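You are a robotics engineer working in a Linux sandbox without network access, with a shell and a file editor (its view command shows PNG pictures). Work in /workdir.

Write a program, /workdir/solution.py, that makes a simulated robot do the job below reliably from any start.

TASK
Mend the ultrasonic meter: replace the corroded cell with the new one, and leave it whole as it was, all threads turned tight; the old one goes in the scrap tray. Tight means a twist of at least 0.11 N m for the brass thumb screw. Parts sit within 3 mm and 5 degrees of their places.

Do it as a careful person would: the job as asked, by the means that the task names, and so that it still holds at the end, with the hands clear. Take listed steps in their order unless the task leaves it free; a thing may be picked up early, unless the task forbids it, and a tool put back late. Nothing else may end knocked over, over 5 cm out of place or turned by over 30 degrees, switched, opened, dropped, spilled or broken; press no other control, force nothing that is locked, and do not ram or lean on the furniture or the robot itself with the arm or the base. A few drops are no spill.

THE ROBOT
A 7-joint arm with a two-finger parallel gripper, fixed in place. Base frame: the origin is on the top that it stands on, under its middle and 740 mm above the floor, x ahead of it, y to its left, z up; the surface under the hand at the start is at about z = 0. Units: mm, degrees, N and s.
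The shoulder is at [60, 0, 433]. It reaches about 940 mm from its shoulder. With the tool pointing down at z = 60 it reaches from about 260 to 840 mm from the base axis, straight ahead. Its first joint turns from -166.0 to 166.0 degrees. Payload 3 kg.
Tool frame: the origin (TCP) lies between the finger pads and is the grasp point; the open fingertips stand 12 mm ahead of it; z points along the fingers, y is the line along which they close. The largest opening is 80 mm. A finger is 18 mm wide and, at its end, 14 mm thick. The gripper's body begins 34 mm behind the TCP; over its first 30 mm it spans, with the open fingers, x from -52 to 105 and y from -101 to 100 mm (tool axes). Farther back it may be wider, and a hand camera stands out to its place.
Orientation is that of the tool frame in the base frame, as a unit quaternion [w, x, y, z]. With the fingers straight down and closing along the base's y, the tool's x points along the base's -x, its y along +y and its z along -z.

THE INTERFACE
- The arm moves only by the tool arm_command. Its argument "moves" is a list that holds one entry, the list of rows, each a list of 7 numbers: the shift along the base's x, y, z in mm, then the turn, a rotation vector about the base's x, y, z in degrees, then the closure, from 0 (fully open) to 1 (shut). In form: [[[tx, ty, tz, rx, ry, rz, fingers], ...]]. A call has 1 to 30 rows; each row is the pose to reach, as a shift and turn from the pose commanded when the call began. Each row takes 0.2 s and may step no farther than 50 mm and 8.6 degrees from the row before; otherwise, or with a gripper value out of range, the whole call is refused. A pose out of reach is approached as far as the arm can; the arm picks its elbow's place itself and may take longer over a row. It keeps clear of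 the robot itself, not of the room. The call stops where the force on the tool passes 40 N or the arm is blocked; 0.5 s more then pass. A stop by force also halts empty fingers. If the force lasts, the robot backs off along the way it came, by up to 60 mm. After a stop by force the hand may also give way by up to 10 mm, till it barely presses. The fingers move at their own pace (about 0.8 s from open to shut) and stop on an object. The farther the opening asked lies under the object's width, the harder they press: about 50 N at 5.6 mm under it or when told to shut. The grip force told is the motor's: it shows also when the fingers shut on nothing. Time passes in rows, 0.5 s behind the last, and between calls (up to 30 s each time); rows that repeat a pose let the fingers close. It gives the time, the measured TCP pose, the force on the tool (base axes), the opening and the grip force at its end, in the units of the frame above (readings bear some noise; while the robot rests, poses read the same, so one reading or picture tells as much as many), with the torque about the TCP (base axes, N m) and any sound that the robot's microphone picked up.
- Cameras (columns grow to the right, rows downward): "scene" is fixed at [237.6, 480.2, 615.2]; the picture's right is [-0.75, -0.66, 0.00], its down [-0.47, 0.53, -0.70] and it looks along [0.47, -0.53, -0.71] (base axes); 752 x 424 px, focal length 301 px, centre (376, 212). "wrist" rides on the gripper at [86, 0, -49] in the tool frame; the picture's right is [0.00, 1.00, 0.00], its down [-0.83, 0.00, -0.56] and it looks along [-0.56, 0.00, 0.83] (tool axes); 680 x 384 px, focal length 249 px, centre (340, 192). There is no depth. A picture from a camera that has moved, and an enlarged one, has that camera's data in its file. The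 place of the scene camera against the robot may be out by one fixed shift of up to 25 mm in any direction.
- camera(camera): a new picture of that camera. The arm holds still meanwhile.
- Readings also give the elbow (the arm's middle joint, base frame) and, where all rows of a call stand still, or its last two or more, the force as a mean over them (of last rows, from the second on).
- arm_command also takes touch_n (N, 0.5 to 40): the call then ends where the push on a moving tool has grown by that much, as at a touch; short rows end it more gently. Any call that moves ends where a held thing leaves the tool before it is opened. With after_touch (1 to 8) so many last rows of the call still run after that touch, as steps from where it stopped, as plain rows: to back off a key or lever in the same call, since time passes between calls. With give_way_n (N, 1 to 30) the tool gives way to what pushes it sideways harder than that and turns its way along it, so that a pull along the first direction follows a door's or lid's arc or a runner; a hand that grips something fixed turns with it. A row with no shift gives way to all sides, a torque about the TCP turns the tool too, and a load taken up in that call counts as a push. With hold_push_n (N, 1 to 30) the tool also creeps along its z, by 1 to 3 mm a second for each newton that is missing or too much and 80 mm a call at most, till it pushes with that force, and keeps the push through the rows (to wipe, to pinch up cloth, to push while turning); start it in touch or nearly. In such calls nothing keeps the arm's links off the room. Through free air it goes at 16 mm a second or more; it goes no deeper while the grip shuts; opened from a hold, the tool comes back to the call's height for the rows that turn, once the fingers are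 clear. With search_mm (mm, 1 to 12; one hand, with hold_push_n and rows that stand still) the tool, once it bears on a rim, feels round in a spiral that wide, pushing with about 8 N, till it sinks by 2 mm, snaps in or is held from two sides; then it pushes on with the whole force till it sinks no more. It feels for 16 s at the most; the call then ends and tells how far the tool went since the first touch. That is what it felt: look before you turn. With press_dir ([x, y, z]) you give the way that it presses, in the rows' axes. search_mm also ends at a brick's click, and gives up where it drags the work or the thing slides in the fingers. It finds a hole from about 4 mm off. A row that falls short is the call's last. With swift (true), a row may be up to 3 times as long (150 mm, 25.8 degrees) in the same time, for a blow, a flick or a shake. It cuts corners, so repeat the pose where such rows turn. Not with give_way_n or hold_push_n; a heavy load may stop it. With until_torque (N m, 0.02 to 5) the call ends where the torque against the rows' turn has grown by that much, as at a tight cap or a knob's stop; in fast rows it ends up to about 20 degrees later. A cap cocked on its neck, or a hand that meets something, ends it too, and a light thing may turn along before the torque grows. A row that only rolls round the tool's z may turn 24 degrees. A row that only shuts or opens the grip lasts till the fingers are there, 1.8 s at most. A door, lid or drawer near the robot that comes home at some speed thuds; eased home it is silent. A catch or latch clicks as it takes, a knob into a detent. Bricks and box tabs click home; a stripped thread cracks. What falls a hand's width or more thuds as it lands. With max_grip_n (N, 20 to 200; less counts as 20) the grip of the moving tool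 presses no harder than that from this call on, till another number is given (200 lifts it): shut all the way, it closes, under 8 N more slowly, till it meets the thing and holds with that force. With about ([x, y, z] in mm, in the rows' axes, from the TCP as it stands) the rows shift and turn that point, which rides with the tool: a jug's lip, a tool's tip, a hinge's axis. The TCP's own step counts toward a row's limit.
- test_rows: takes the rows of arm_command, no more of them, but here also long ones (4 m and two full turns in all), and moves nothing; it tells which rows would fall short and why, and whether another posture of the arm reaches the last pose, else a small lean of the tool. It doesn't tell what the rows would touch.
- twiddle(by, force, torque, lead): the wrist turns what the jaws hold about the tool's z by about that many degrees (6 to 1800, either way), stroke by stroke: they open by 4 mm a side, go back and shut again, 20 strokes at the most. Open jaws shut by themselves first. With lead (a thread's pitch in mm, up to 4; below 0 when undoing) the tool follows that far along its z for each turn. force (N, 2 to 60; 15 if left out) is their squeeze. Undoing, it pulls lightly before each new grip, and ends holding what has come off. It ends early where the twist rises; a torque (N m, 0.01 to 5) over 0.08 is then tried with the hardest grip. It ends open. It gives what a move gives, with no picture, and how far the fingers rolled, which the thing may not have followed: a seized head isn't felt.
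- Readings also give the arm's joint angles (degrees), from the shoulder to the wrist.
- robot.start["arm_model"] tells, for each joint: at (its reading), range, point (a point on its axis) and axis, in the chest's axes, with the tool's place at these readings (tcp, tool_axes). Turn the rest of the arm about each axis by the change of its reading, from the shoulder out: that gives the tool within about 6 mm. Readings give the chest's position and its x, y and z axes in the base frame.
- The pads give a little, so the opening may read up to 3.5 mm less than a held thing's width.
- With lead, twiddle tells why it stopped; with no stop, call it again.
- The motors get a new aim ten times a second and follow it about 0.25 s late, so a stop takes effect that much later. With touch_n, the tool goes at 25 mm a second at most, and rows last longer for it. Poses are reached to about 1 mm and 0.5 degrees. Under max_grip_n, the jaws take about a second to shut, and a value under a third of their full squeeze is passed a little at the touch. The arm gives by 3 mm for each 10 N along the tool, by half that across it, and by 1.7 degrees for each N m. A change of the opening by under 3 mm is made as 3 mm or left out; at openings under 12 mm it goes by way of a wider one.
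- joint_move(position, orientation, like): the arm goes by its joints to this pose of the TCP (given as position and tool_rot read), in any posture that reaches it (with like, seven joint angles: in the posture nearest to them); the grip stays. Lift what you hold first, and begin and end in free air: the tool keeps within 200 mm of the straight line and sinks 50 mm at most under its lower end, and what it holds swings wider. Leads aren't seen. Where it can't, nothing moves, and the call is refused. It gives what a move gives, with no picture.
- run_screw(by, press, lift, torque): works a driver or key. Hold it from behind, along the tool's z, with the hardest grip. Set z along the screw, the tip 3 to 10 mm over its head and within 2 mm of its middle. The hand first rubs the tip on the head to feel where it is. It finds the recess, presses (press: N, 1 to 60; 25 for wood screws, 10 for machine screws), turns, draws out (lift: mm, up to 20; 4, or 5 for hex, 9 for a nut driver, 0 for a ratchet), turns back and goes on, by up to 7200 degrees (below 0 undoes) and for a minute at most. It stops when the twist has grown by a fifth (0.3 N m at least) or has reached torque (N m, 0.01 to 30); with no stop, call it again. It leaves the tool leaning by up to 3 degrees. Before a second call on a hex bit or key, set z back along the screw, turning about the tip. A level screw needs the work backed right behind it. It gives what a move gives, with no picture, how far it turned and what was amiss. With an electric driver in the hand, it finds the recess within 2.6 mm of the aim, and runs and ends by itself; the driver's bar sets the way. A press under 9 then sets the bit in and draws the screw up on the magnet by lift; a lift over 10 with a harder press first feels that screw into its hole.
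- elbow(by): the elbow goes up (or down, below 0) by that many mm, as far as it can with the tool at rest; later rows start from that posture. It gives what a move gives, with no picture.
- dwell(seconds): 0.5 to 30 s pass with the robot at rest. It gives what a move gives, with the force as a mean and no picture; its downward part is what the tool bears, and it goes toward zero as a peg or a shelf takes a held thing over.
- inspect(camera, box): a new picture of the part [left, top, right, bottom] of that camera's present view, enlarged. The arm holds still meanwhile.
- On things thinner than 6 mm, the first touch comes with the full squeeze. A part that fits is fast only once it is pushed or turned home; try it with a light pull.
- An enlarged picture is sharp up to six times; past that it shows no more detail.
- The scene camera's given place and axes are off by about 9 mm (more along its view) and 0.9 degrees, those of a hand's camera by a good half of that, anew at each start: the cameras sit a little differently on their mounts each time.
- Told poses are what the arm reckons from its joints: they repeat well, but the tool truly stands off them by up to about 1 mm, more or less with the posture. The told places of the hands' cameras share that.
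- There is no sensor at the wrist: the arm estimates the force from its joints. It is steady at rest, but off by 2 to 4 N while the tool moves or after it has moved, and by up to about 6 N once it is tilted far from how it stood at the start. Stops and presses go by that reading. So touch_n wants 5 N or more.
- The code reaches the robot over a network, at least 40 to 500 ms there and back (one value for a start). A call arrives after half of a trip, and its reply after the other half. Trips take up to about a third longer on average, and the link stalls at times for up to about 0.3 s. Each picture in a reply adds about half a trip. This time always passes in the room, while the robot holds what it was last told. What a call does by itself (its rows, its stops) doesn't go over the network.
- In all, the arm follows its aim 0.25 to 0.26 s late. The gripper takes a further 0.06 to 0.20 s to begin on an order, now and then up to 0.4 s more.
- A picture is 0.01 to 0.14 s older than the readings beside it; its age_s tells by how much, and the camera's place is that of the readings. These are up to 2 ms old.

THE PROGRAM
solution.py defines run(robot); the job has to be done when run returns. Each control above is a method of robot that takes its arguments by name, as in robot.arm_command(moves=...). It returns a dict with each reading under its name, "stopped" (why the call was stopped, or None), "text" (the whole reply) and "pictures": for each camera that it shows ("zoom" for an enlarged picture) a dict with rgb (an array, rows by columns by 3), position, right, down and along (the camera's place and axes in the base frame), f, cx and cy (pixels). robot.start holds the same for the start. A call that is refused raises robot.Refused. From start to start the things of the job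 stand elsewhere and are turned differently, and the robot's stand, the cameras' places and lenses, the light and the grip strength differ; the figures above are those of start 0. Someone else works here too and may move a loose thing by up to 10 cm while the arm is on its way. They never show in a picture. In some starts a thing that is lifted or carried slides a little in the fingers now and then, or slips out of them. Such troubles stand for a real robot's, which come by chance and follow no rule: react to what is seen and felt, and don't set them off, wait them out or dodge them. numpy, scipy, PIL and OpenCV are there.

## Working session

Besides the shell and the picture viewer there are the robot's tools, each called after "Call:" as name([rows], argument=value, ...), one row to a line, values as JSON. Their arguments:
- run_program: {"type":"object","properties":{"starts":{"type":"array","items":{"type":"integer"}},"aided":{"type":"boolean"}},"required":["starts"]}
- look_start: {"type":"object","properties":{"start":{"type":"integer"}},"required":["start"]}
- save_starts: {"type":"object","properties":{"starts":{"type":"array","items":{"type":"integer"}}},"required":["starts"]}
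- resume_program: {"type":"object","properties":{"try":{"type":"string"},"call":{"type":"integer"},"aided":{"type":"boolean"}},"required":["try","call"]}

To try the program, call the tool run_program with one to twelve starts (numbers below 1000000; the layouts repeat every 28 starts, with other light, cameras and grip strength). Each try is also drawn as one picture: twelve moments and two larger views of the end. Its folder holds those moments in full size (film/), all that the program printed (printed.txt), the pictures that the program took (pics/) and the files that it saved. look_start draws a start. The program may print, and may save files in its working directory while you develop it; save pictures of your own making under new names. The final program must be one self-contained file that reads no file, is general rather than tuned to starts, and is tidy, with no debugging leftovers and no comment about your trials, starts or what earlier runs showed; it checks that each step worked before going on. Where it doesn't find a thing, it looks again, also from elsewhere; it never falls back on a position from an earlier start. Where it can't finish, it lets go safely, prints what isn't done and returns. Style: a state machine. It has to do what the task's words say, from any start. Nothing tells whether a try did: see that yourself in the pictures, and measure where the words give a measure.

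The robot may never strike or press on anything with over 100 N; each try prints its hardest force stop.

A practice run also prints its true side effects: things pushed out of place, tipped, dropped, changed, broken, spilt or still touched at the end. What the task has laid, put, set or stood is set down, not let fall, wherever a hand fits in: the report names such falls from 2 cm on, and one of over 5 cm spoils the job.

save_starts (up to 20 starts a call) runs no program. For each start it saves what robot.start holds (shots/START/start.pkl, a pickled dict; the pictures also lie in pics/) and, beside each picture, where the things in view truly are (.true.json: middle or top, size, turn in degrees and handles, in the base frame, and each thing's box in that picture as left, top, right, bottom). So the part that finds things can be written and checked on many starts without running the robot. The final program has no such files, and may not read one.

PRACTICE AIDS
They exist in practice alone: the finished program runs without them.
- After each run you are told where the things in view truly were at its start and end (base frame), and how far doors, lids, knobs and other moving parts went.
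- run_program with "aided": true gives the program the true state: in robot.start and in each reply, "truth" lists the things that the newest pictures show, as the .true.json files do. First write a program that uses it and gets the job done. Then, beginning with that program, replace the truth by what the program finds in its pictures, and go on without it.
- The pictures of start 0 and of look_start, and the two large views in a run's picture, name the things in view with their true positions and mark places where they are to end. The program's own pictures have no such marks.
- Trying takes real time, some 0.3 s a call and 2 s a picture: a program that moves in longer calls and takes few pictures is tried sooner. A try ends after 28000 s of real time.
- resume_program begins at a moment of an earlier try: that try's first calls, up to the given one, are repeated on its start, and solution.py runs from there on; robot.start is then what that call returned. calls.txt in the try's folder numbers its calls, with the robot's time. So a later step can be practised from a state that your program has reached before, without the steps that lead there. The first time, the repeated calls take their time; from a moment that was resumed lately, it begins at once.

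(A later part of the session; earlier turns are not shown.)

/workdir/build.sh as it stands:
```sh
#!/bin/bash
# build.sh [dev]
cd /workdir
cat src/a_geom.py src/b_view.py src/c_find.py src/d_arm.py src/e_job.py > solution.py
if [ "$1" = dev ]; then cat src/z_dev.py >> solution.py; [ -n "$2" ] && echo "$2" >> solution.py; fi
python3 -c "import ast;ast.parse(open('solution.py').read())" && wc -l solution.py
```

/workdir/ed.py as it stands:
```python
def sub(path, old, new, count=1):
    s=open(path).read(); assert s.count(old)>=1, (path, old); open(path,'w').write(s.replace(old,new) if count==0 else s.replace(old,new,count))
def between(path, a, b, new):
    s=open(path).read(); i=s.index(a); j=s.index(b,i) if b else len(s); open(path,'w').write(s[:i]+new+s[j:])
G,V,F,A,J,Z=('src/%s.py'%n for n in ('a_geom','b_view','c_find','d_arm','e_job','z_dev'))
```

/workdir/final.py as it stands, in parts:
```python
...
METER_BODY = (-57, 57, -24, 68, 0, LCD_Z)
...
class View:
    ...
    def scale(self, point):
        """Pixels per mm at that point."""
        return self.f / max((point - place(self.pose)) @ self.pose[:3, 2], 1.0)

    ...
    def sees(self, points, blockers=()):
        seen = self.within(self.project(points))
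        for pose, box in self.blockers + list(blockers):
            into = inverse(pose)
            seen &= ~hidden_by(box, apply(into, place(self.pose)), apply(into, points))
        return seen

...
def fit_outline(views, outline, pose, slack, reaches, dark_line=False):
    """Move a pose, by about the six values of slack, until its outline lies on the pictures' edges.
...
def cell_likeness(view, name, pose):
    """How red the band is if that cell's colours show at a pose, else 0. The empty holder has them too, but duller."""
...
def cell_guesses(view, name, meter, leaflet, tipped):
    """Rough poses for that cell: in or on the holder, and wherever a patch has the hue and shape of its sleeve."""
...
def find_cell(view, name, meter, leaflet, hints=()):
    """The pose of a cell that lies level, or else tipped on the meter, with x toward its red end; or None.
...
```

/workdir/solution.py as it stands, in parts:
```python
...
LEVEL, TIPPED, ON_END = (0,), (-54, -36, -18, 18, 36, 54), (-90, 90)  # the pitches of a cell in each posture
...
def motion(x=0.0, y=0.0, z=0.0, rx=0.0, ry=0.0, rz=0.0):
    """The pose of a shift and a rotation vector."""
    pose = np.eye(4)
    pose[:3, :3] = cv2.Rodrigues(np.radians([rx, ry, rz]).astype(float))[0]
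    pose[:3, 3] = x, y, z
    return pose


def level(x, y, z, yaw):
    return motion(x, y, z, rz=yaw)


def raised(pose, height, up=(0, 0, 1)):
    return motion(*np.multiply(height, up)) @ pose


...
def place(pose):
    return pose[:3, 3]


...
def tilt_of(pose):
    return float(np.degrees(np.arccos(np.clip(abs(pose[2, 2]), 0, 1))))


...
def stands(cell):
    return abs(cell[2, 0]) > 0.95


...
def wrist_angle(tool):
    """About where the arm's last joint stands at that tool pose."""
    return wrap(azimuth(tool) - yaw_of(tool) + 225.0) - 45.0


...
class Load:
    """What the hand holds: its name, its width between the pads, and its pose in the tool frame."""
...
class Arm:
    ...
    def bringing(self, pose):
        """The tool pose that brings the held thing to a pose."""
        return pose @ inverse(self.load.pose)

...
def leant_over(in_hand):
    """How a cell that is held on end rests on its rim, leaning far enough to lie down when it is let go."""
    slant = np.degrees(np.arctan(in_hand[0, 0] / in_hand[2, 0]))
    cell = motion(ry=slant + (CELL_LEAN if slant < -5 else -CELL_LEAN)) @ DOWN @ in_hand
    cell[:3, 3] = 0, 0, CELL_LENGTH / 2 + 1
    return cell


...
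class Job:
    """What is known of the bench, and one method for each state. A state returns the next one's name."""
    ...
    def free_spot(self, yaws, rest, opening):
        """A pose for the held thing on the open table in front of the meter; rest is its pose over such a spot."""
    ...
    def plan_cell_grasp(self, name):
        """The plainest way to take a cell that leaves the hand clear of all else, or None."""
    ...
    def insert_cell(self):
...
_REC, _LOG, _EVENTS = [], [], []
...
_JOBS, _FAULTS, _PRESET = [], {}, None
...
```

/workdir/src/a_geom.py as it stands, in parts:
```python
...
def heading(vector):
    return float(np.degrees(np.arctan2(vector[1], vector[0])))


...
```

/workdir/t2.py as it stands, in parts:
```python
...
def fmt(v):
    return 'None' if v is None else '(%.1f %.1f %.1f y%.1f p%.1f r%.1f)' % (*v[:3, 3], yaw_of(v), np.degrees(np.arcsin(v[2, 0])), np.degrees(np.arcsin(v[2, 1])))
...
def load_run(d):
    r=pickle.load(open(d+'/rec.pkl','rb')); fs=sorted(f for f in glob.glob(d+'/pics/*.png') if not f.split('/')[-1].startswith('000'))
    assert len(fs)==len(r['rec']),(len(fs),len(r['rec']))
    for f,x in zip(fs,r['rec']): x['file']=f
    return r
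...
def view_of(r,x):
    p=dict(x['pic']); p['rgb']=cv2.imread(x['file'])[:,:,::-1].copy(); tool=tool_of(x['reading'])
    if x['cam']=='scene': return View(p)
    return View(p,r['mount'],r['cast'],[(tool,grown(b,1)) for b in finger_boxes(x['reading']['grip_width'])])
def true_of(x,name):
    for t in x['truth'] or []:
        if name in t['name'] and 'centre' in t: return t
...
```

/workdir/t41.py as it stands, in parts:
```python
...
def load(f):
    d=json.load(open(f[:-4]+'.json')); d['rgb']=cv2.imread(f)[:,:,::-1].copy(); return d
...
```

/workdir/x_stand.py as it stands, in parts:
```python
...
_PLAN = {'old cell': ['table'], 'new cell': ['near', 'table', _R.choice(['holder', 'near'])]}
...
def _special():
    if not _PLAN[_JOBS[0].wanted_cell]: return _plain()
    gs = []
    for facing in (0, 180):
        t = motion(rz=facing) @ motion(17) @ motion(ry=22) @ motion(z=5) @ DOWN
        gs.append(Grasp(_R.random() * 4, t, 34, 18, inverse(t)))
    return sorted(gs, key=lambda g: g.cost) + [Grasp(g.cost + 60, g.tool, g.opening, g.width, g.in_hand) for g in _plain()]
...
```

Call:
run_program(starts=[0,1,2,3,4,9,10,13,14,16,19,24], aided=true)

```text
start 0: the program ran to its end; ended at 589 s after 321 calls; force stops 0; side effects: none; picture: runs/117_start0/film.png
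truly, at the start (base frame, mm): white battery cover middle [540.0, 192.0, 92.0], turned 180.0 degrees; new cell middle [378.0, 320.0, 9.0], turned -49.0 degrees; brass thumb screw middle [584.0, 192.0, 97.0], turned -180.0 degrees; brass thumb screw middle [496.0, 192.0, 97.0], turned -180.0 degrees; scrap tray top [770.0, 70.0, 4.0], turned 0.0 degrees; leaflet middle [461.0, -140.0, 133.0], turned 178.0 degrees
truly, at the end (base frame, mm): white battery cover middle [540.0, 135.0, 98.0], turned 180.0 degrees; new cell middle [378.0, 320.0, 9.0], turned -49.0 degrees; corroded cell middle [539.0, 333.0, 9.0], turned 180.0 degrees; scrap tray middle [770.0, 70.0, 15.0], turned 180.0 degrees
Stopped: the step lay_cell_down failed again and again. Not done: the old cell is not in the scrap tray; the new cell is not in the meter; the cover is not on the meter; the thumb screws are not tight.
L S [elbow 40>40] [elbow 89>69] u u fC pC pull bin lay_cell_down fc bin lay_cell_down fc bin lay_cell_down fc bin lay_cell_down fc bin lay_cell_down fc bin lay_cell_down fc bin lay_cell_down fc bin lay_cell_down fc bin lay_cell_down fc bin lay_cell_down fc bin lay_cell_down fc bin lay_cell_down fc bin lay_cell_down fc bin lay_cell_down fc bin lay_cell_down fc bin lay_cell_down fc bin BACK lay_cell_down | lean 22..105 mast 362

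start 1: the program ran to its end; ended at 541 s after 320 calls; force stops 0; side effects: none; picture: runs/117_start1/film.png
truly, at the start (base frame, mm): white battery cover middle [540.0, 292.0, 92.0], turned 180.0 degrees; new cell middle [358.0, 452.0, 9.0], turned 149.0 degrees; brass thumb screw middle [584.0, 292.0, 97.0], turned -180.0 degrees; brass thumb screw middle [496.0, 292.0, 97.0], turned -180.0 degrees; scrap tray top [770.0, 170.0, 4.0], turned 0.0 degrees; leaflet middle [514.0, -52.0, 133.0], turned -176.0 degrees; scrap tray middle [770.0, 170.0, 15.0], turned 180.0 degrees
truly, at the end (base frame, mm): new cell middle [358.0, 452.0, 9.0], turned 149.0 degrees; corroded cell middle [539.0, 430.0, 9.0], turned 180.0 degrees; scrap tray top [770.0, 170.0, 4.0], turned 0.0 degrees; scrap tray middle [770.0, 170.0, 15.0], turned 180.0 degrees
Stopped: the step lay_cell_down failed again and again. Not done: the old cell is not in the scrap tray; the new cell is not in the meter; the cover is not on the meter; the thumb screws are not tight.
L S u u fC pC pull bin lay_cell_down fc bin lay_cell_down fc bin lay_cell_down fc bin lay_cell_down fc bin lay_cell_down fc bin lay_cell_down fc bin lay_cell_down fc bin lay_cell_down fc bin lay_cell_down fc bin lay_cell_down fc bin lay_cell_down fc bin lay_cell_down fc bin lay_cell_down fc bin lay_cell_down fc bin lay_cell_down fc bin lay_cell_down fc bin BACK lay_cell_down | lean -103..61 mast 372

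start 2: the program ran to its end; ended at 712 s after 332 calls; force stops 0; side effects: none; picture: runs/117_start2/film.png
truly, at the start (base frame, mm): white battery cover middle [540.0, 292.0, 92.0], turned 180.0 degrees; new cell middle [341.0, 415.0, 9.0], turned -106.0 degrees; brass thumb screw middle [584.0, 292.0, 97.0], turned -180.0 degrees; brass thumb screw middle [496.0, 292.0, 97.0], turned -180.0 degrees; scrap tray top [770.0, 170.0, 4.0], turned 0.0 degrees
truly, at the end (base frame, mm): new cell middle [341.0, 415.0, 9.0], turned -106.0 degrees; corroded cell middle [540.0, 432.0, 9.0], turned -180.0 degrees
Stopped: the step lay_cell_down failed again and again. Not done: the old cell is not in the scrap tray; the new cell is not in the meter; the cover is not on the meter; the thumb screws are not tight.
L S [elbow 39>40] [elbow 87>64] u u fC pC pull bin lay_cell_down fc bin lay_cell_down fc bin lay_cell_down fc bin lay_cell_down fc bin lay_cell_down fc bin lay_cell_down fc bin lay_cell_down fc bin lay_cell_down fc bin lay_cell_down fc bin lay_cell_down fc bin lay_cell_down fc bin lay_cell_down fc bin lay_cell_down fc bin lay_cell_down fc bin lay_cell_down fc bin lay_cell_down fc bin BACK lay_cell_down | lean -75..169 mast 326

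start 3: the program ran to its end; ended at 608 s after 325 calls; force stops 0; side effects: none; picture: runs/117_start3/film.png
truly, at the start (base frame, mm): white battery cover middle [490.0, 192.0, 92.0], turned 180.0 degrees; new cell middle [326.0, 258.0, 9.0], turned 14.0 degrees; brass thumb screw middle [534.0, 192.0, 97.0], turned -180.0 degrees; brass thumb screw middle [446.0, 192.0, 97.0], turned -180.0 degrees; scrap tray top [720.0, 70.0, 4.0], turned 0.0 degrees; scrap tray middle [720.0, 70.0, 15.0], turned 180.0 degrees
truly, at the end (base frame, mm): white battery cover middle [490.0, 135.0, 98.0], turned 180.0 degrees; new cell middle [326.0, 258.0, 9.0], turned 14.0 degrees; brass thumb screw middle [534.0, 135.0, 108.0], turned 13.0 degrees; corroded cell middle [429.0, 332.0, 9.0], turned 180.0 degrees; scrap tray top [720.0, 70.0, 4.0], turned 0.0 degrees; scrap tray middle [720.0, 70.0, 15.0], turned 180.0 degrees; leaflet middle [439.0, -116.0, 133.0], turned -175.0 degrees
Stopped: the step lay_cell_down failed again and again. Not done: the old cell is not in the scrap tray; the new cell is not in the meter; the cover is not on the meter; the thumb screws are not tight.
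L S [elbow 39>39] [elbow 90>73] u u fC pC pull bin lay_cell_down fc bin lay_cell_down fc bin lay_cell_down fc bin lay_cell_down fc bin lay_cell_down fc bin lay_cell_down fc bin lay_cell_down fc bin lay_cell_down fc bin lay_cell_down fc bin lay_cell_down fc bin lay_cell_down fc bin lay_cell_down fc bin lay_cell_down fc bin lay_cell_down fc bin lay_cell_down fc bin lay_cell_down fc fc bin BACK lay_cell_down | lean 35..121 mast 320

start 4: the program ran to its end; ended at 563 s after 321 calls; force stops 0; side effects: none; picture: runs/117_start4/film.png
truly, at the start (base frame, mm): white battery cover middle [458.0, 235.0, 92.0], turned -135.0 degrees; new cell middle [250.0, 278.0, 9.0], turned 114.0 degrees; brass thumb screw middle [489.0, 266.0, 97.0], turned -135.0 degrees; brass thumb screw middle [427.0, 204.0, 97.0], turned -135.0 degrees; scrap tray top [707.0, 311.0, 4.0], turned 45.0 degrees; leaflet middle [703.0, 11.0, 133.0], turned -139.0 degrees; scrap tray middle [707.0, 311.0, 15.0], turned -135.0 degrees
truly, at the end (base frame, mm): white battery cover middle [499.0, 195.0, 98.0], turned -135.0 degrees; brass thumb screw middle [531.0, 225.0, 108.0], turned 59.0 degrees; brass thumb screw middle [468.0, 163.0, 108.0], turned 61.0 degrees; corroded cell middle [360.0, 332.0, 9.0], turned -135.0 degrees; scrap tray top [707.0, 311.0, 4.0], turned 45.0 degrees; scrap tray middle [707.0, 311.0, 15.0], turned -135.0 degrees
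Stopped: the step lay_cell_down failed again and again. Not done: the old cell is not in the scrap tray; the new cell is not in the meter; the cover is not on the meter; the thumb screws are not tight.
L S [elbow 45>45] [elbow 89>69] u u fC pC pull bin lay_cell_down fc bin lay_cell_down fc bin lay_cell_down fc bin lay_cell_down fc bin lay_cell_down fc bin lay_cell_down fc bin lay_cell_down fc bin lay_cell_down fc bin lay_cell_down fc bin lay_cell_down fc bin lay_cell_down fc bin lay_cell_down fc bin lay_cell_down fc bin lay_cell_down fc bin lay_cell_down fc bin lay_cell_down fc bin BACK lay_cell_down | lean 19..109 mast 289

start 9: the program ran to its end; ended at 555 s after 333 calls; force stops 0; side effects: none; picture: runs/117_start9/film.png
truly, at the start (base frame, mm): white battery cover middle [490.0, 292.0, 92.0], turned 180.0 degrees; new cell middle [310.0, 410.0, 9.0], turned -10.0 degrees; brass thumb screw middle [534.0, 292.0, 97.0], turned -180.0 degrees; brass thumb screw middle [446.0, 292.0, 97.0], turned -180.0 degrees; scrap tray top [720.0, 170.0, 4.0], turned 0.0 degrees
truly, at the end (base frame, mm): new cell middle [310.0, 410.0, 9.0], turned -10.0 degrees; corroded cell middle [491.0, 431.0, 9.0], turned -180.0 degrees; scrap tray top [720.0, 170.0, 4.0], turned 0.0 degrees; scrap tray middle [720.0, 170.0, 15.0], turned 180.0 degrees
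Stopped: the step lay_cell_down failed again and again. Not done: the old cell is not in the scrap tray; the new cell is not in the meter; the cover is not on the meter; the thumb screws are not tight.
L S [elbow 38>38] [elbow 81>62] u u fC pC pull bin lay_cell_down fc bin lay_cell_down fc bin lay_cell_down fc bin lay_cell_down fc bin lay_cell_down fc !Dropped(old cell) BACK fc bin lay_cell_down fc bin lay_cell_down fc bin lay_cell_down fc bin lay_cell_down fc bin lay_cell_down fc bin lay_cell_down fc bin lay_cell_down fc bin lay_cell_down fc bin lay_cell_down fc bin lay_cell_down fc bin lay_cell_down fc bin BACK lay_cell_down | lean -87..102 mast 328

start 10: the program ran to its end; ended at 565 s after 320 calls; force stops 0; side effects: none; picture: runs/117_start10/film.png
truly, at the start (base frame, mm): white battery cover middle [490.0, 342.0, 92.0], turned 180.0 degrees; new cell middle [331.0, 400.0, 9.0], turned -146.0 degrees; brass thumb screw middle [534.0, 342.0, 97.0], turned -180.0 degrees; brass thumb screw middle [446.0, 342.0, 97.0], turned -180.0 degrees; scrap tray top [720.0, 220.0, 4.0], turned 0.0 degrees; leaflet middle [616.0, 12.0, 133.0], turned 177.0 degrees; scrap tray middle [720.0, 220.0, 15.0], turned 180.0 degrees
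truly, at the end (base frame, mm): white battery cover middle [489.0, 285.0, 98.0], turned 180.0 degrees; new cell middle [331.0, 400.0, 9.0], turned -146.0 degrees; brass thumb screw middle [534.0, 285.0, 108.0], turned 13.0 degrees; corroded cell middle [489.0, 481.0, 9.0], turned -180.0 degrees; scrap tray top [720.0, 220.0, 4.0], turned 0.0 degrees; scrap tray middle [720.0, 220.0, 15.0], turned 180.0 degrees
Stopped: the step lay_cell_down failed again and again. Not done: the old cell is not in the scrap tray; the new cell is not in the meter; the cover is not on the meter; the thumb screws are not tight.
L S u u fC pC pull bin lay_cell_down fc bin lay_cell_down fc bin lay_cell_down fc bin lay_cell_down fc bin lay_cell_down fc bin lay_cell_down fc bin lay_cell_down fc bin lay_cell_down fc bin lay_cell_down fc bin lay_cell_down fc bin lay_cell_down fc bin lay_cell_down fc bin lay_cell_down fc bin lay_cell_down fc bin lay_cell_down fc bin lay_cell_down fc bin BACK lay_cell_down | lean -118..53 mast 353

start 13: the program ran to its end; ended at 568 s after 321 calls; force stops 0; side effects: none; picture: runs/117_start13/film.png
truly, at the start (base frame, mm): white battery cover middle [458.0, 305.0, 92.0], turned -135.0 degrees; new cell middle [284.0, 197.0, 9.0], turned 94.0 degrees; brass thumb screw middle [489.0, 337.0, 97.0], turned -135.0 degrees; brass thumb screw middle [427.0, 274.0, 97.0], turned -135.0 degrees; scrap tray top [707.0, 382.0, 4.0], turned 45.0 degrees; leaflet middle [581.0, 24.0, 133.0], turned -127.0 degrees; scrap tray middle [707.0, 382.0, 15.0], turned -135.0 degrees
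truly, at the end (base frame, mm): new cell middle [284.0, 197.0, 9.0], turned 94.0 degrees; corroded cell middle [359.0, 404.0, 9.0], turned -135.0 degrees; scrap tray middle [707.0, 382.0, 15.0], turned -135.0 degrees; leaflet middle [581.0, 24.0, 133.0], turned -127.0 degrees
Stopped: the step lay_cell_down failed again and again. Not done: the old cell is not in the scrap tray; the new cell is not in the meter; the cover is not on the meter; the thumb screws are not tight.
L S [elbow 44>43] [elbow 85>62] u u fC pC pull bin lay_cell_down fc bin lay_cell_down fc bin lay_cell_down fc bin lay_cell_down fc bin lay_cell_down fc bin lay_cell_down fc bin lay_cell_down fc bin lay_cell_down fc bin lay_cell_down fc bin lay_cell_down fc bin lay_cell_down fc bin lay_cell_down fc bin lay_cell_down fc bin lay_cell_down fc bin lay_cell_down fc bin lay_cell_down fc bin BACK lay_cell_down | lean 9..99 mast 305

start 14: the program ran to its end; ended at 554 s after 319 calls; force stops 0; side effects: none; picture: runs/117_start14/film.png
truly, at the start (base frame, mm): white battery cover middle [158.0, 490.0, 92.0], turned -90.0 degrees; new cell middle [64.0, 401.0, 9.0], turned 21.0 degrees; brass thumb screw middle [158.0, 534.0, 97.0], turned -90.0 degrees; brass thumb screw middle [158.0, 446.0, 97.0], turned -90.0 degrees; scrap tray top [280.0, 720.0, 4.0], turned 90.0 degrees
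truly, at the end (base frame, mm): white battery cover middle [215.0, 490.0, 98.0], turned -90.0 degrees; new cell middle [64.0, 401.0, 9.0], turned 21.0 degrees; corroded cell middle [16.0, 489.0, 9.0], turned -90.0 degrees; scrap tray top [280.0, 720.0, 4.0], turned 90.0 degrees; scrap tray middle [280.0, 720.0, 15.0], turned -90.0 degrees
Stopped: the step lay_cell_down failed again and again. Not done: the old cell is not in the scrap tray; the new cell is not in the meter; the cover is not on the meter; the thumb screws are not tight.
L S u u fC pC pull bin lay_cell_down fc bin lay_cell_down fc bin lay_cell_down fc bin lay_cell_down fc bin lay_cell_down fc bin lay_cell_down fc bin lay_cell_down fc bin lay_cell_down fc bin lay_cell_down fc bin lay_cell_down fc bin lay_cell_down fc bin lay_cell_down fc bin lay_cell_down fc bin lay_cell_down fc bin lay_cell_down fc bin lay_cell_down fc bin BACK lay_cell_down | lean -21..74 mast 187

start 16: the program ran to its end; ended at 546 s after 320 calls; force stops 0; side effects: none; picture: runs/117_start16/film.png
truly, at the start (base frame, mm): white battery cover middle [490.0, 342.0, 92.0], turned 180.0 degrees; new cell middle [360.0, 445.0, 9.0], turned 6.0 degrees; brass thumb screw middle [534.0, 342.0, 97.0], turned -180.0 degrees; brass thumb screw middle [446.0, 342.0, 97.0], turned -180.0 degrees; scrap tray top [720.0, 220.0, 4.0], turned 0.0 degrees; leaflet middle [614.0, -19.0, 133.0], turned -179.0 degrees
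truly, at the end (base frame, mm): white battery cover middle [491.0, 285.0, 98.0], turned -180.0 degrees; new cell middle [360.0, 445.0, 9.0], turned 6.0 degrees; brass thumb screw middle [534.0, 285.0, 108.0], turned 16.0 degrees; brass thumb screw middle [446.0, 284.0, 108.0], turned 12.0 degrees; corroded cell middle [489.0, 480.0, 9.0], turned -180.0 degrees; scrap tray top [720.0, 220.0, 4.0], turned 0.0 degrees; scrap tray middle [720.0, 220.0, 15.0], turned 180.0 degrees
Stopped: the step lay_cell_down failed again and again. Not done: the old cell is not in the scrap tray; the new cell is not in the meter; the cover is not on the meter; the thumb screws are not tight.
L S u u fC pC pull bin lay_cell_down fc bin lay_cell_down fc bin lay_cell_down fc bin lay_cell_down fc bin lay_cell_down fc bin lay_cell_down fc bin lay_cell_down fc bin lay_cell_down fc bin lay_cell_down fc bin lay_cell_down fc bin lay_cell_down fc bin lay_cell_down fc bin lay_cell_down fc bin lay_cell_down fc bin lay_cell_down fc bin lay_cell_down fc bin BACK lay_cell_down | lean -84..94 mast 328

start 19: the program ran to its end; ended at 587 s after 326 calls; force stops 0; side effects: none; picture: runs/117_start19/film.png
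truly, at the start (base frame, mm): white battery cover middle [540.0, 342.0, 92.0], turned 180.0 degrees; new cell middle [467.0, 517.0, 9.0], turned -103.0 degrees; brass thumb screw middle [584.0, 342.0, 97.0], turned -180.0 degrees; brass thumb screw middle [496.0, 342.0, 97.0], turned -180.0 degrees; scrap tray top [770.0, 220.0, 4.0], turned 0.0 degrees; leaflet middle [433.0, 50.0, 133.0], turned 166.0 degrees
truly, at the end (base frame, mm): new cell middle [467.0, 517.0, 9.0], turned -103.0 degrees; corroded cell middle [420.0, 422.0, 9.0], turned 180.0 degrees; scrap tray top [770.0, 220.0, 4.0], turned 0.0 degrees; leaflet middle [433.0, 50.0, 133.0], turned 166.0 degrees; scrap tray middle [770.0, 220.0, 15.0], turned 180.0 degrees
Stopped: the step lay_cell_down failed again and again. Not done: the old cell is not in the scrap tray; the new cell is not in the meter; the cover is not on the meter; the thumb screws are not tight.
L S u u fC pC pull bin lay_cell_down fc bin lay_cell_down fc bin lay_cell_down fc bin lay_cell_down fc bin lay_cell_down fc bin lay_cell_down fc bin lay_cell_down fc bin lay_cell_down fc bin lay_cell_down fc bin lay_cell_down fc bin lay_cell_down fc fc bin lay_cell_down fc bin lay_cell_down fc bin lay_cell_down fc bin lay_cell_down fc bin lay_cell_down fc bin BACK lay_cell_down | lean -79..71 mast 317

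start 24: the program ran to its end; ended at 537 s after 319 calls; force stops 0; side effects: none; picture: runs/117_start24/film.png
truly, at the start (base frame, mm): white battery cover middle [246.0, 518.0, 92.0], turned -135.0 degrees; new cell middle [317.0, 670.0, 9.0], turned 46.0 degrees; brass thumb screw middle [277.0, 549.0, 97.0], turned -135.0 degrees; brass thumb screw middle [215.0, 486.0, 97.0], turned -135.0 degrees; scrap tray top [495.0, 594.0, 4.0], turned 45.0 degrees; leaflet middle [375.0, 227.0, 133.0], turned -138.0 degrees; scrap tray middle [495.0, 594.0, 15.0], turned -135.0 degrees
truly, at the end (base frame, mm): white battery cover middle [285.0, 479.0, 98.0], turned -134.0 degrees; new cell middle [317.0, 670.0, 9.0], turned 46.0 degrees; brass thumb screw middle [315.0, 511.0, 108.0], turned 60.0 degrees; brass thumb screw middle [254.0, 448.0, 108.0], turned 58.0 degrees; corroded cell middle [147.0, 617.0, 9.0], turned -135.0 degrees; scrap tray top [495.0, 594.0, 4.0], turned 45.0 degrees; scrap tray middle [495.0, 594.0, 15.0], turned -135.0 degrees; leaflet middle [375.0, 227.0, 133.0], turned -138.0 degrees
Stopped: the step lay_cell_down failed again and again. Not done: the old cell is not in the scrap tray; the new cell is not in the meter; the cover is not on the meter; the thumb screws are not tight.
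L S u u fC pC pull bin lay_cell_down fc bin lay_cell_down fc bin lay_cell_down fc bin lay_cell_down fc bin lay_cell_down fc bin lay_cell_down fc bin lay_cell_down fc bin lay_cell_down fc bin lay_cell_down fc bin lay_cell_down fc bin lay_cell_down fc bin lay_cell_down fc bin lay_cell_down fc bin lay_cell_down fc bin lay_cell_down fc bin lay_cell_down fc bin BACK lay_cell_down | lean 11..91 mast 216
```

```bash
cd /workdir; sed -i 's/motion(ry=22) @ motion(z=5)/motion(ry=22) @ motion(z=8)/' x_stand.py && ./build.sh dev "$(cat x_stand.py)" && python3 - <<'E'
import solution as S, numpy as np, pickle, glob
class FakeArm(S.Arm):
    def __init__(s,pose): s._p=pose; s.aim=pose; s.load=None; s.w=18; s.path=[]; s.reading={'time':0}
    pose=property(lambda s:s._p); width=property(lambda s:s.w)
    def follow(s,poses,**k): s._p=s.aim=poses[-1] if poses else s._p
    def open(s,o): s.load=None
for d in sorted(glob.glob('runs/117_start*')):
    R=pickle.load(open(d+'/rec.pkl','rb')); j=S.Job.__new__(S.Job); j.snags=[]; j.old_binned=True; j.old_pulled=True; S._JOBS[:]=[j]
    j.meter,j.leaflet=R['meter'],R['leaflet']; j.things=dict(R['things']); j.things['old cell']=None
    S._EVENTS.clear(); S._PLAN['new cell']=['near','table','holder']; out=[]
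    for k in range(3):
        j.arm=FakeArm(np.eye(4)); j.things['new cell']=c=j.meter@S.level(0,-140,9,0)
        g=j.plan_cell_grasp('new cell'); j.arm=FakeArm(S.raised(c@g.tool,25)); j.arm.load=S.Load('new cell',18,g.in_hand)
        goal=[]; rel=j.release; j.release=lambda o,r,j=j:(goal.append(j.arm.held),setattr(j.arm,'load',None))
        s=S.Job.insert_cell(j); del j.release
        if goal:
            c=S.level(*S.place(goal[0])[:2],goal[0][2,3]+3.5,0)@S.motion(ry=-90*np.sign(goal[0][2,0])); j.things['new cell']=c
            g=j.plan_cell_grasp('new cell')
            if g is None: out.append('NOGRASP'); continue
            j.arm=FakeArm(S.raised(c@g.tool,25)); j.arm.load=S.Load('new cell',18,g.in_hand)
            spot=j.free_spot(range(-180,180,30),S.leant_over(g.in_hand),28); t=j.arm.bringing(spot)
            out.append('ax%.2f tilt%.0f>%.0f w%.0f>%.0f'%(goal[0][2,0],S.tilt_of(c@g.tool),S.tilt_of(t),S.wrist_angle(c@g.tool),S.wrist_angle(t)))
    print(d[9:],S._EVENTS,out)
E
```

```text
1957 solution.py
start0 ['[stood near 20 -44]', '[stood table -40 -86]', '[stood holder 4 0]'] ['ax0.99 tilt30>6 w-63>36', 'ax0.99 tilt0>36 w-77>32', 'ax0.99 tilt0>36 w-53>34']
start1 ['[stood near 13 -48]', '[stood table -56 -87]', '[stood holder -4 0]'] ['ax0.99 tilt30>6 w-54>44', 'ax-0.99 tilt0>36 w-55>43', 'ax-0.99 tilt0>36 w-44>43']
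start10 ['[stood near 14 -46]', '[stood table 46 -89]', '[stood holder -2 0]'] ['ax0.99 tilt30>6 w-47>50', 'ax-0.99 tilt0>36 w-27>50', 'ax-0.99 tilt0>36 w-52>48']
start13 ['[stood near 17 -50]', '[stood table 96 -63]', '[stood holder 1 0]'] ['ax0.99 tilt30>6 w-77>9', 'ax0.99 tilt0>36 w-90>6', 'ax0.99 tilt0>36 w-53>8']
start14 ['[stood near -66 -44]', '[stood table 76 -105]', '[stood holder -2 0]'] ['ax-0.99 tilt30>6 w-51>-2', 'ax-0.99 tilt0>36 w-59>6', 'ax-0.99 tilt0>36 w-56>0']
start16 ['[stood near 53 -48]', '[stood table 56 -75]', '[stood holder 3 0]'] ['ax-0.99 tilt30>6 w-44>54', 'ax0.99 tilt0>36 w93>52', 'ax-0.99 tilt0>36 w-51>47']
start19 ['[stood near 59 -49]', '[stood table -25 -103]', '[stood holder -2 0]'] ['ax0.99 tilt15>21 w-107>50', 'ax0.99 tilt0>36 w-79>48', 'ax0.99 tilt0>36 w-55>48']
start2 ['[stood near 64 -40]', '[stood table 84 -103]', '[stood holder 1 0]'] ['ax-0.99 tilt30>6 w-81>47', 'ax0.99 tilt0>36 w-45>46', 'ax-0.99 tilt0>36 w-44>42']
start24 ['[stood near 24 -47]', '[stood table 100 -94]', '[stood holder -6 0]'] ['ax0.99 tilt30>6 w-59>41', 'ax0.99 tilt0>36 w-50>43', 'ax0.99 tilt0>36 w-50>36']
start3 ['[stood near -11 -41]', '[stood table 115 -81]', '[stood holder -0 0]'] ['ax0.99 tilt30>6 w-62>37', 'ax-0.99 tilt0>36 w-49>46', 'ax0.99 tilt0>36 w-51>37']
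start4 ['[stood near 31 -48]', '[stood table 98 -106]', '[stood holder -0 0]'] ['ax-0.99 tilt30>6 w-99>-3', 'ax-0.99 tilt0>36 w-62>4', 'ax-0.99 tilt0>36 w-44>3']
start9 ['[stood near 0 -48]', '[stood table -43 -120]', '[stood holder 4 0]'] ['ax0.99 tilt30>6 w-52>46', 'ax-0.99 tilt0>36 w-64>42', 'ax0.99 tilt0>36 w-56>45']/workdir/solution.py:1110: RuntimeWarning: invalid value encountered in arcsin
  return level(*place(pose), yaw_of(pose)) @ motion(ry=-np.degrees(np.arcsin(pose[2, 0])))
```

```bash
cd /workdir && python3 - <<'E'
from ed import *
sub(J,'motion(ry=-np.degrees(np.arcsin(pose[2, 0])))','motion(ry=-heading((np.hypot(*pose[:2, 0]), pose[2, 0])))')
E
./build.sh dev "$(cat x_stand.py)"
```

```text
1957 solution.py
```

Call:
run_program(starts=[0,1,3,4,10,14,19,24], aided=true)

```text
start 0: the program ran to its end; ended at 795 s after 326 calls; force stops 0; side effects: none; picture: runs/118_start0/film.png
truly, at the start (base frame, mm): white battery cover middle [540.0, 192.0, 92.0], turned 180.0 degrees; new cell middle [378.0, 320.0, 9.0], turned -49.0 degrees; brass thumb screw middle [584.0, 192.0, 97.0], turned -180.0 degrees; brass thumb screw middle [496.0, 192.0, 97.0], turned -180.0 degrees; scrap tray top [770.0, 70.0, 4.0], turned 0.0 degrees; leaflet middle [461.0, -140.0, 133.0], turned 178.0 degrees
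truly, at the end (base frame, mm): white battery cover middle [540.0, 135.0, 98.0], turned -180.0 degrees; new cell middle [540.0, 192.0, 91.0], turned 180.0 degrees; brass thumb screw middle [584.0, 135.0, 108.0], turned 16.0 degrees; brass thumb screw middle [496.0, 135.0, 108.0], turned 13.0 degrees; corroded cell middle [768.0, 70.0, 13.0], turned 180.0 degrees; scrap tray top [770.0, 70.0, 4.0], turned 0.0 degrees; scrap tray middle [770.0, 70.0, 15.0], turned 180.0 degrees; leaflet middle [461.0, -140.0, 133.0], turned 178.0 degrees
L S [elbow 40>40] [elbow 88>67] u u fC pC pull bin lay_cell_down fc bin [stood table 19 -75] BACK fc lay_cell_down fc bin ct fc ins [stood near 63 -39] BACK fc fc lay_cell_down fc ins [stood table -34 -112] BACK fc fc lay_cell_down fc ins [stood holder -1 0] BACK fc ins cc fC W | lean -189..174 mast 272

start 1: the program ran to its end; ended at 748 s after 297 calls; force stops 0; side effects: none; picture: runs/118_start1/film.png
truly, at the start (base frame, mm): white battery cover middle [540.0, 292.0, 92.0], turned 180.0 degrees; new cell middle [358.0, 452.0, 9.0], turned 149.0 degrees; brass thumb screw middle [584.0, 292.0, 97.0], turned -180.0 degrees; brass thumb screw middle [496.0, 292.0, 97.0], turned -180.0 degrees; scrap tray top [770.0, 170.0, 4.0], turned 0.0 degrees; leaflet middle [514.0, -52.0, 133.0], turned -176.0 degrees; scrap tray middle [770.0, 170.0, 15.0], turned 180.0 degrees
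truly, at the end (base frame, mm): white battery cover middle [540.0, 235.0, 98.0], turned 180.0 degrees; new cell middle [493.0, 340.0, 25.0], turned -51.0 degrees; brass thumb screw middle [584.0, 235.0, 108.0], turned 13.0 degrees; brass thumb screw middle [496.0, 235.0, 108.0], turned 15.0 degrees; corroded cell middle [772.0, 169.0, 13.0], turned 0.0 degrees; scrap tray top [770.0, 170.0, 4.0], turned 0.0 degrees; scrap tray middle [770.0, 170.0, 15.0], turned -180.0 degrees; leaflet middle [514.0, -52.0, 133.0], turned -176.0 degrees
Stopped: the new cell was not found. Not done: the new cell is not in the meter; the cover is not on the meter; the thumb screws are not tight.
L S u u fC pC pull bin lay_cell_down fc bin [stood table 37 -112] BACK [elbow 129>116] fc fc fc fc lay_cell_down fc bin ct fc !Blocked(the fingers did not close on the new cell) BACK [elbow 233>122] fc ins [stood near 46 -44] BACK fc !Unfinished(the new cell was not found) | lean -190..235 mast 181

start 3: the program ran to its end; ended at 1056 s after 407 calls; force stops 0; side effects: none; picture: runs/118_start3/film.png
truly, at the start (base frame, mm): white battery cover middle [490.0, 192.0, 92.0], turned 180.0 degrees; new cell middle [326.0, 258.0, 9.0], turned 14.0 degrees; brass thumb screw middle [534.0, 192.0, 97.0], turned -180.0 degrees; brass thumb screw middle [446.0, 192.0, 97.0], turned -180.0 degrees; scrap tray top [720.0, 70.0, 4.0], turned 0.0 degrees; scrap tray middle [720.0, 70.0, 15.0], turned 180.0 degrees
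truly, at the end (base frame, mm): white battery cover middle [490.0, 135.0, 98.0], turned 180.0 degrees; new cell middle [490.0, 192.0, 91.0], turned -180.0 degrees; brass thumb screw middle [533.0, 135.0, 108.0], turned 14.0 degrees; brass thumb screw middle [445.0, 135.0, 108.0], turned 15.0 degrees; corroded cell middle [719.0, 71.0, 13.0], turned -1.0 degrees; scrap tray top [720.0, 70.0, 4.0], turned 0.0 degrees; leaflet middle [439.0, -116.0, 133.0], turned -175.0 degrees; scrap tray middle [720.0, 70.0, 15.0], turned -180.0 degrees
L S [elbow 37>37] [elbow 93>72] u u fC pC pull bin lay_cell_down fc bin [stood table -14 -99] BACK fc lay_cell_down fc bin ct fc ins !Dropped(new cell) BACK fc ins [stood near -17 -49] BACK fc fc lay_cell_down fc ins [stood table 15 -112] BACK [elbow 162>87] fc lay_cell_down fc ins [stood near -17 -44] BACK [elbow 245>130] fc fc lay_cell_down !Dropped(new cell) BACK fc ins cc fC W | lean -231..247 mast 178

start 4: the program ran to its end; ended at 2181 s after 668 calls; force stops 0; side effects: none; picture: runs/118_start4/film.png
truly, at the start (base frame, mm): white battery cover middle [458.0, 235.0, 92.0], turned -135.0 degrees; new cell middle [250.0, 278.0, 9.0], turned 114.0 degrees; brass thumb screw middle [489.0, 266.0, 97.0], turned -135.0 degrees; brass thumb screw middle [427.0, 204.0, 97.0], turned -135.0 degrees; scrap tray top [707.0, 311.0, 4.0], turned 45.0 degrees; leaflet middle [703.0, 11.0, 133.0], turned -139.0 degrees; scrap tray middle [707.0, 311.0, 15.0], turned -135.0 degrees
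truly, at the end (base frame, mm): white battery cover middle [499.0, 195.0, 98.0], turned -135.0 degrees; new cell middle [458.0, 235.0, 91.0], turned -135.0 degrees; brass thumb screw middle [531.0, 226.0, 108.0], turned 58.0 degrees; brass thumb screw middle [469.0, 164.0, 108.0], turned 56.0 degrees; corroded cell middle [706.0, 310.0, 13.0], turned -134.0 degrees; scrap tray top [707.0, 311.0, 4.0], turned 45.0 degrees; scrap tray middle [707.0, 311.0, 15.0], turned -135.0 degrees; leaflet middle [703.0, 11.0, 133.0], turned -139.0 degrees
L S [elbow 39>39] [elbow 80>65] u u fC pC pull bin lay_cell_down fc bin [stood table -75 -93] BACK [elbow 168>82] fc lay_cell_down fc bin ct fc ins [stood near 63 -49] BACK [elbow 226>119] fc fc fc lay_cell_down fc !Dropped(new cell) BACK fc ins [stood table -118 -121] BACK [elbow 143>116] fc fc lay_cell_down fc ins [stood near -60 -43] BACK fc fc fc fc fc fc fc fc fc fc fc fc fc fc fc fc fc fc fc fc fc fc fc fc lay_cell_down !Dropped(new cell) BACK fc ins cc fC W | lean -232..276 mast 171

start 10: the program ran to its end; ended at 1031 s after 408 calls; force stops 0; side effects: none; picture: runs/118_start10/film.png
truly, at the start (base frame, mm): white battery cover middle [490.0, 342.0, 92.0], turned 180.0 degrees; new cell middle [331.0, 400.0, 9.0], turned -146.0 degrees; brass thumb screw middle [534.0, 342.0, 97.0], turned -180.0 degrees; brass thumb screw middle [446.0, 342.0, 97.0], turned -180.0 degrees; scrap tray top [720.0, 220.0, 4.0], turned 0.0 degrees; leaflet middle [616.0, 12.0, 133.0], turned 177.0 degrees; scrap tray middle [720.0, 220.0, 15.0], turned 180.0 degrees
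truly, at the end (base frame, mm): white battery cover middle [490.0, 285.0, 98.0], turned -180.0 degrees; new cell middle [490.0, 342.0, 91.0], turned 180.0 degrees; brass thumb screw middle [534.0, 285.0, 108.0], turned 17.0 degrees; brass thumb screw middle [446.0, 285.0, 108.0], turned 11.0 degrees; corroded cell middle [720.0, 222.0, 13.0], turned 0.0 degrees; scrap tray top [720.0, 220.0, 4.0], turned 0.0 degrees; scrap tray middle [720.0, 220.0, 15.0], turned 180.0 degrees; leaflet middle [616.0, 12.0, 133.0], turned 177.0 degrees
L S u u fC pC pull bin lay_cell_down fc bin lay_cell_down fc bin [stood table 124 -61] BACK fc fc lay_cell_down fc bin ct fc ins [stood near 31 -46] BACK fc fc fc fc lay_cell_down fc ins [stood table 61 -59] BACK fc lay_cell_down fc ins [stood holder -3 0] BACK fc fc ins unseen lay_cell_down fc ins cc fC W | lean -227..149 mast 193

start 14: the program ran to its end; ended at 884 s after 386 calls; force stops 0; side effects: none; picture: runs/118_start14/film.png
truly, at the start (base frame, mm): white battery cover middle [158.0, 490.0, 92.0], turned -90.0 degrees; new cell middle [64.0, 401.0, 9.0], turned 21.0 degrees; brass thumb screw middle [158.0, 534.0, 97.0], turned -90.0 degrees; brass thumb screw middle [158.0, 446.0, 97.0], turned -90.0 degrees; scrap tray top [280.0, 720.0, 4.0], turned 90.0 degrees
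truly, at the end (base frame, mm): white battery cover middle [215.0, 490.0, 98.0], turned -90.0 degrees; new cell middle [158.0, 490.0, 91.0], turned -90.0 degrees; brass thumb screw middle [215.0, 534.0, 108.0], turned 103.0 degrees; brass thumb screw middle [215.0, 446.0, 108.0], turned 105.0 degrees; corroded cell middle [279.0, 718.0, 13.0], turned -89.0 degrees; scrap tray top [280.0, 720.0, 4.0], turned 90.0 degrees; scrap tray middle [280.0, 720.0, 15.0], turned -90.0 degrees; leaflet middle [494.0, 520.0, 133.0], turned -96.0 degrees
L S u u fC pC pull bin lay_cell_down fc bin [stood table -153 -113] BACK fc lay_cell_down fc bin ct fc ins lay_cell_down fc ins [stood near -51 -48] BACK fc fc fc fc fc lay_cell_down fc ins [stood table 122 -111] BACK fc lay_cell_down fc fc ins lay_cell_down fc ins [stood near -31 -48] BACK fc fc fc lay_cell_down fc ins cc fC W | lean -303..126 mast 124

start 19: the program ran to its end; ended at 889 s after 362 calls; force stops 0; side effects: none; picture: runs/118_start19/film.png
truly, at the start (base frame, mm): white battery cover middle [540.0, 342.0, 92.0], turned 180.0 degrees; new cell middle [467.0, 517.0, 9.0], turned -103.0 degrees; brass thumb screw middle [584.0, 342.0, 97.0], turned -180.0 degrees; brass thumb screw middle [496.0, 342.0, 97.0], turned -180.0 degrees; scrap tray top [770.0, 220.0, 4.0], turned 0.0 degrees; leaflet middle [433.0, 50.0, 133.0], turned 166.0 degrees
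truly, at the end (base frame, mm): white battery cover middle [540.0, 285.0, 98.0], turned 180.0 degrees; new cell middle [540.0, 342.0, 91.0], turned -180.0 degrees; brass thumb screw middle [584.0, 285.0, 108.0], turned 16.0 degrees; brass thumb screw middle [496.0, 285.0, 108.0], turned 16.0 degrees; corroded cell middle [770.0, 220.0, 13.0], turned -179.0 degrees; scrap tray top [770.0, 220.0, 4.0], turned 0.0 degrees; leaflet middle [433.0, 50.0, 133.0], turned 166.0 degrees; scrap tray middle [770.0, 220.0, 15.0], turned -180.0 degrees
L S u u fC pC pull bin lay_cell_down fc bin [stood table 13 -60] BACK [elbow 151>104] fc lay_cell_down fc bin ct fc ins [stood near 60 -42] BACK fc fc lay_cell_down fc ins [stood table 80 -123] BACK fc fc lay_cell_down fc ins [stood near 55 -41] BACK [elbow 177>120] fc fc fc lay_cell_down fc ins cc fC W | lean -132..186 mast 272

start 24: the program ran to its end; ended at 405 s after 160 calls; force stops 0; side effects: none; picture: runs/118_start24/film.png
truly, at the start (base frame, mm): white battery cover middle [246.0, 518.0, 92.0], turned -135.0 degrees; new cell middle [317.0, 670.0, 9.0], turned 46.0 degrees; brass thumb screw middle [277.0, 549.0, 97.0], turned -135.0 degrees; brass thumb screw middle [215.0, 486.0, 97.0], turned -135.0 degrees; scrap tray top [495.0, 594.0, 4.0], turned 45.0 degrees; leaflet middle [375.0, 227.0, 133.0], turned -138.0 degrees; scrap tray middle [495.0, 594.0, 15.0], turned -135.0 degrees
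truly, at the end (base frame, mm): white battery cover middle [287.0, 477.0, 98.0], turned -135.0 degrees; new cell middle [317.0, 670.0, 9.0], turned 46.0 degrees; brass thumb screw middle [318.0, 507.0, 108.0], turned 59.0 degrees; brass thumb screw middle [256.0, 445.0, 108.0], turned 59.0 degrees; corroded cell middle [157.0, 508.0, 25.0], turned -117.0 degrees; scrap tray top [495.0, 594.0, 4.0], turned 45.0 degrees; scrap tray middle [495.0, 594.0, 15.0], turned -135.0 degrees; leaflet middle [375.0, 227.0, 133.0], turned -138.0 degrees
Stopped: the old cell was not found. Not done: the old cell is not in the scrap tray; the new cell is not in the meter; the cover is not on the meter; the thumb screws are not tight.
L S u u fC pC pull bin lay_cell_down fc bin [stood table 67 -54] BACK [elbow 186>113] fc !Unfinished(the old cell was not found) | lean -103..218 mast 68
```

```bash
cd /workdir && cp final.py solution.py; cat > t50.py <<'E'
# offline: standing cells of the given runs
from t2 import *
from multiprocessing import Pool
def cases(runs):
    for d in sorted(sum((glob.glob('runs/%s_start*'%a) for a in runs),[])):
        r=load_run(d); seen=set()
        for x in r['rec']:
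            if x['state']!='fetch_cell' or not x['truth']: continue
            for name,key in (('new cell','new cell'),('old cell','corroded')):
                t=true_of(x,key)
                if t and (22<t['centre'][2]<40 or t['centre'][2]>101):
                    k=(tuple(np.round(np.array(x['reading']['position'])/8)),tuple(np.round(x['reading']['tool_rot'],1)),tuple(t['centre']),x['kind'])
                    if k not in seen: seen.add(k); yield dict(r,rec=None),x,name,t
def one(a):
    r,x,name,t=a; v=view_of(r,x); c=find_cell(v,name,r['meter'],r['leaflet']); P=np.array(t['centre'],float)
    res='miss' if c is None else 'ok' if stands(c) and np.linalg.norm(place(c)-P)<7 else 'LYING' if not stands(c) else 'OFF'
    best=[]
    for pitch in ON_END:
        p,s=fit_outline([v],cell_outline,motion(*P,ry=pitch),(2,4,4,.01,1,1),(3,1.5,1)); best.append((s+cell_likeness(v,name,p),pitch,s,cell_likeness(v,name,p)))
    _,pitch,s,l=max(best); eye=place(v.pose)-P; ang=np.degrees(np.arctan2(np.hypot(*eye[:2]),eye[2]))
    g=[np.linalg.norm(place(q)-P) for q in cell_guesses(v,name,r['meter'],r['leaflet'],ON_END)]
    vis=v.sees(P+[[0,0,-22],[0,0,0],[0,0,24]],[(r['meter'],METER_BODY)]).astype(int)
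    return res,x['file'][5:],name[:3],'top=%s'%('red' if pitch<0 else 'back'),'share %.2f like %.2f ang %.0f scale %.1f vis %s guess %s'%(s,l,ang,v.scale(P),vis,np.round(sorted(g)[:2])), (fmt(c) if res in('LYING','OFF') else '')
if __name__=='__main__':
    cs=list(cases(sys.argv[1].split(',')))
    with Pool() as p: out=p.map(one,cs)
    for o in out:
        if o[0]!='ok' and ('vis [1 1 1]' in o[4] or o[0]!='miss') and len(sys.argv)>2: print(*o)
    print(Counter((o[0],o[2],o[1][-8:-4],'vis [1 1 1]' in o[4]) for o in out))
E
nproc; time python3 t50.py 118 v | cut -c1-210
```

```text
2
Still running in the background as job /tmp/bash_jobs.1000/fae04a38aee8 (pid 25560).
```

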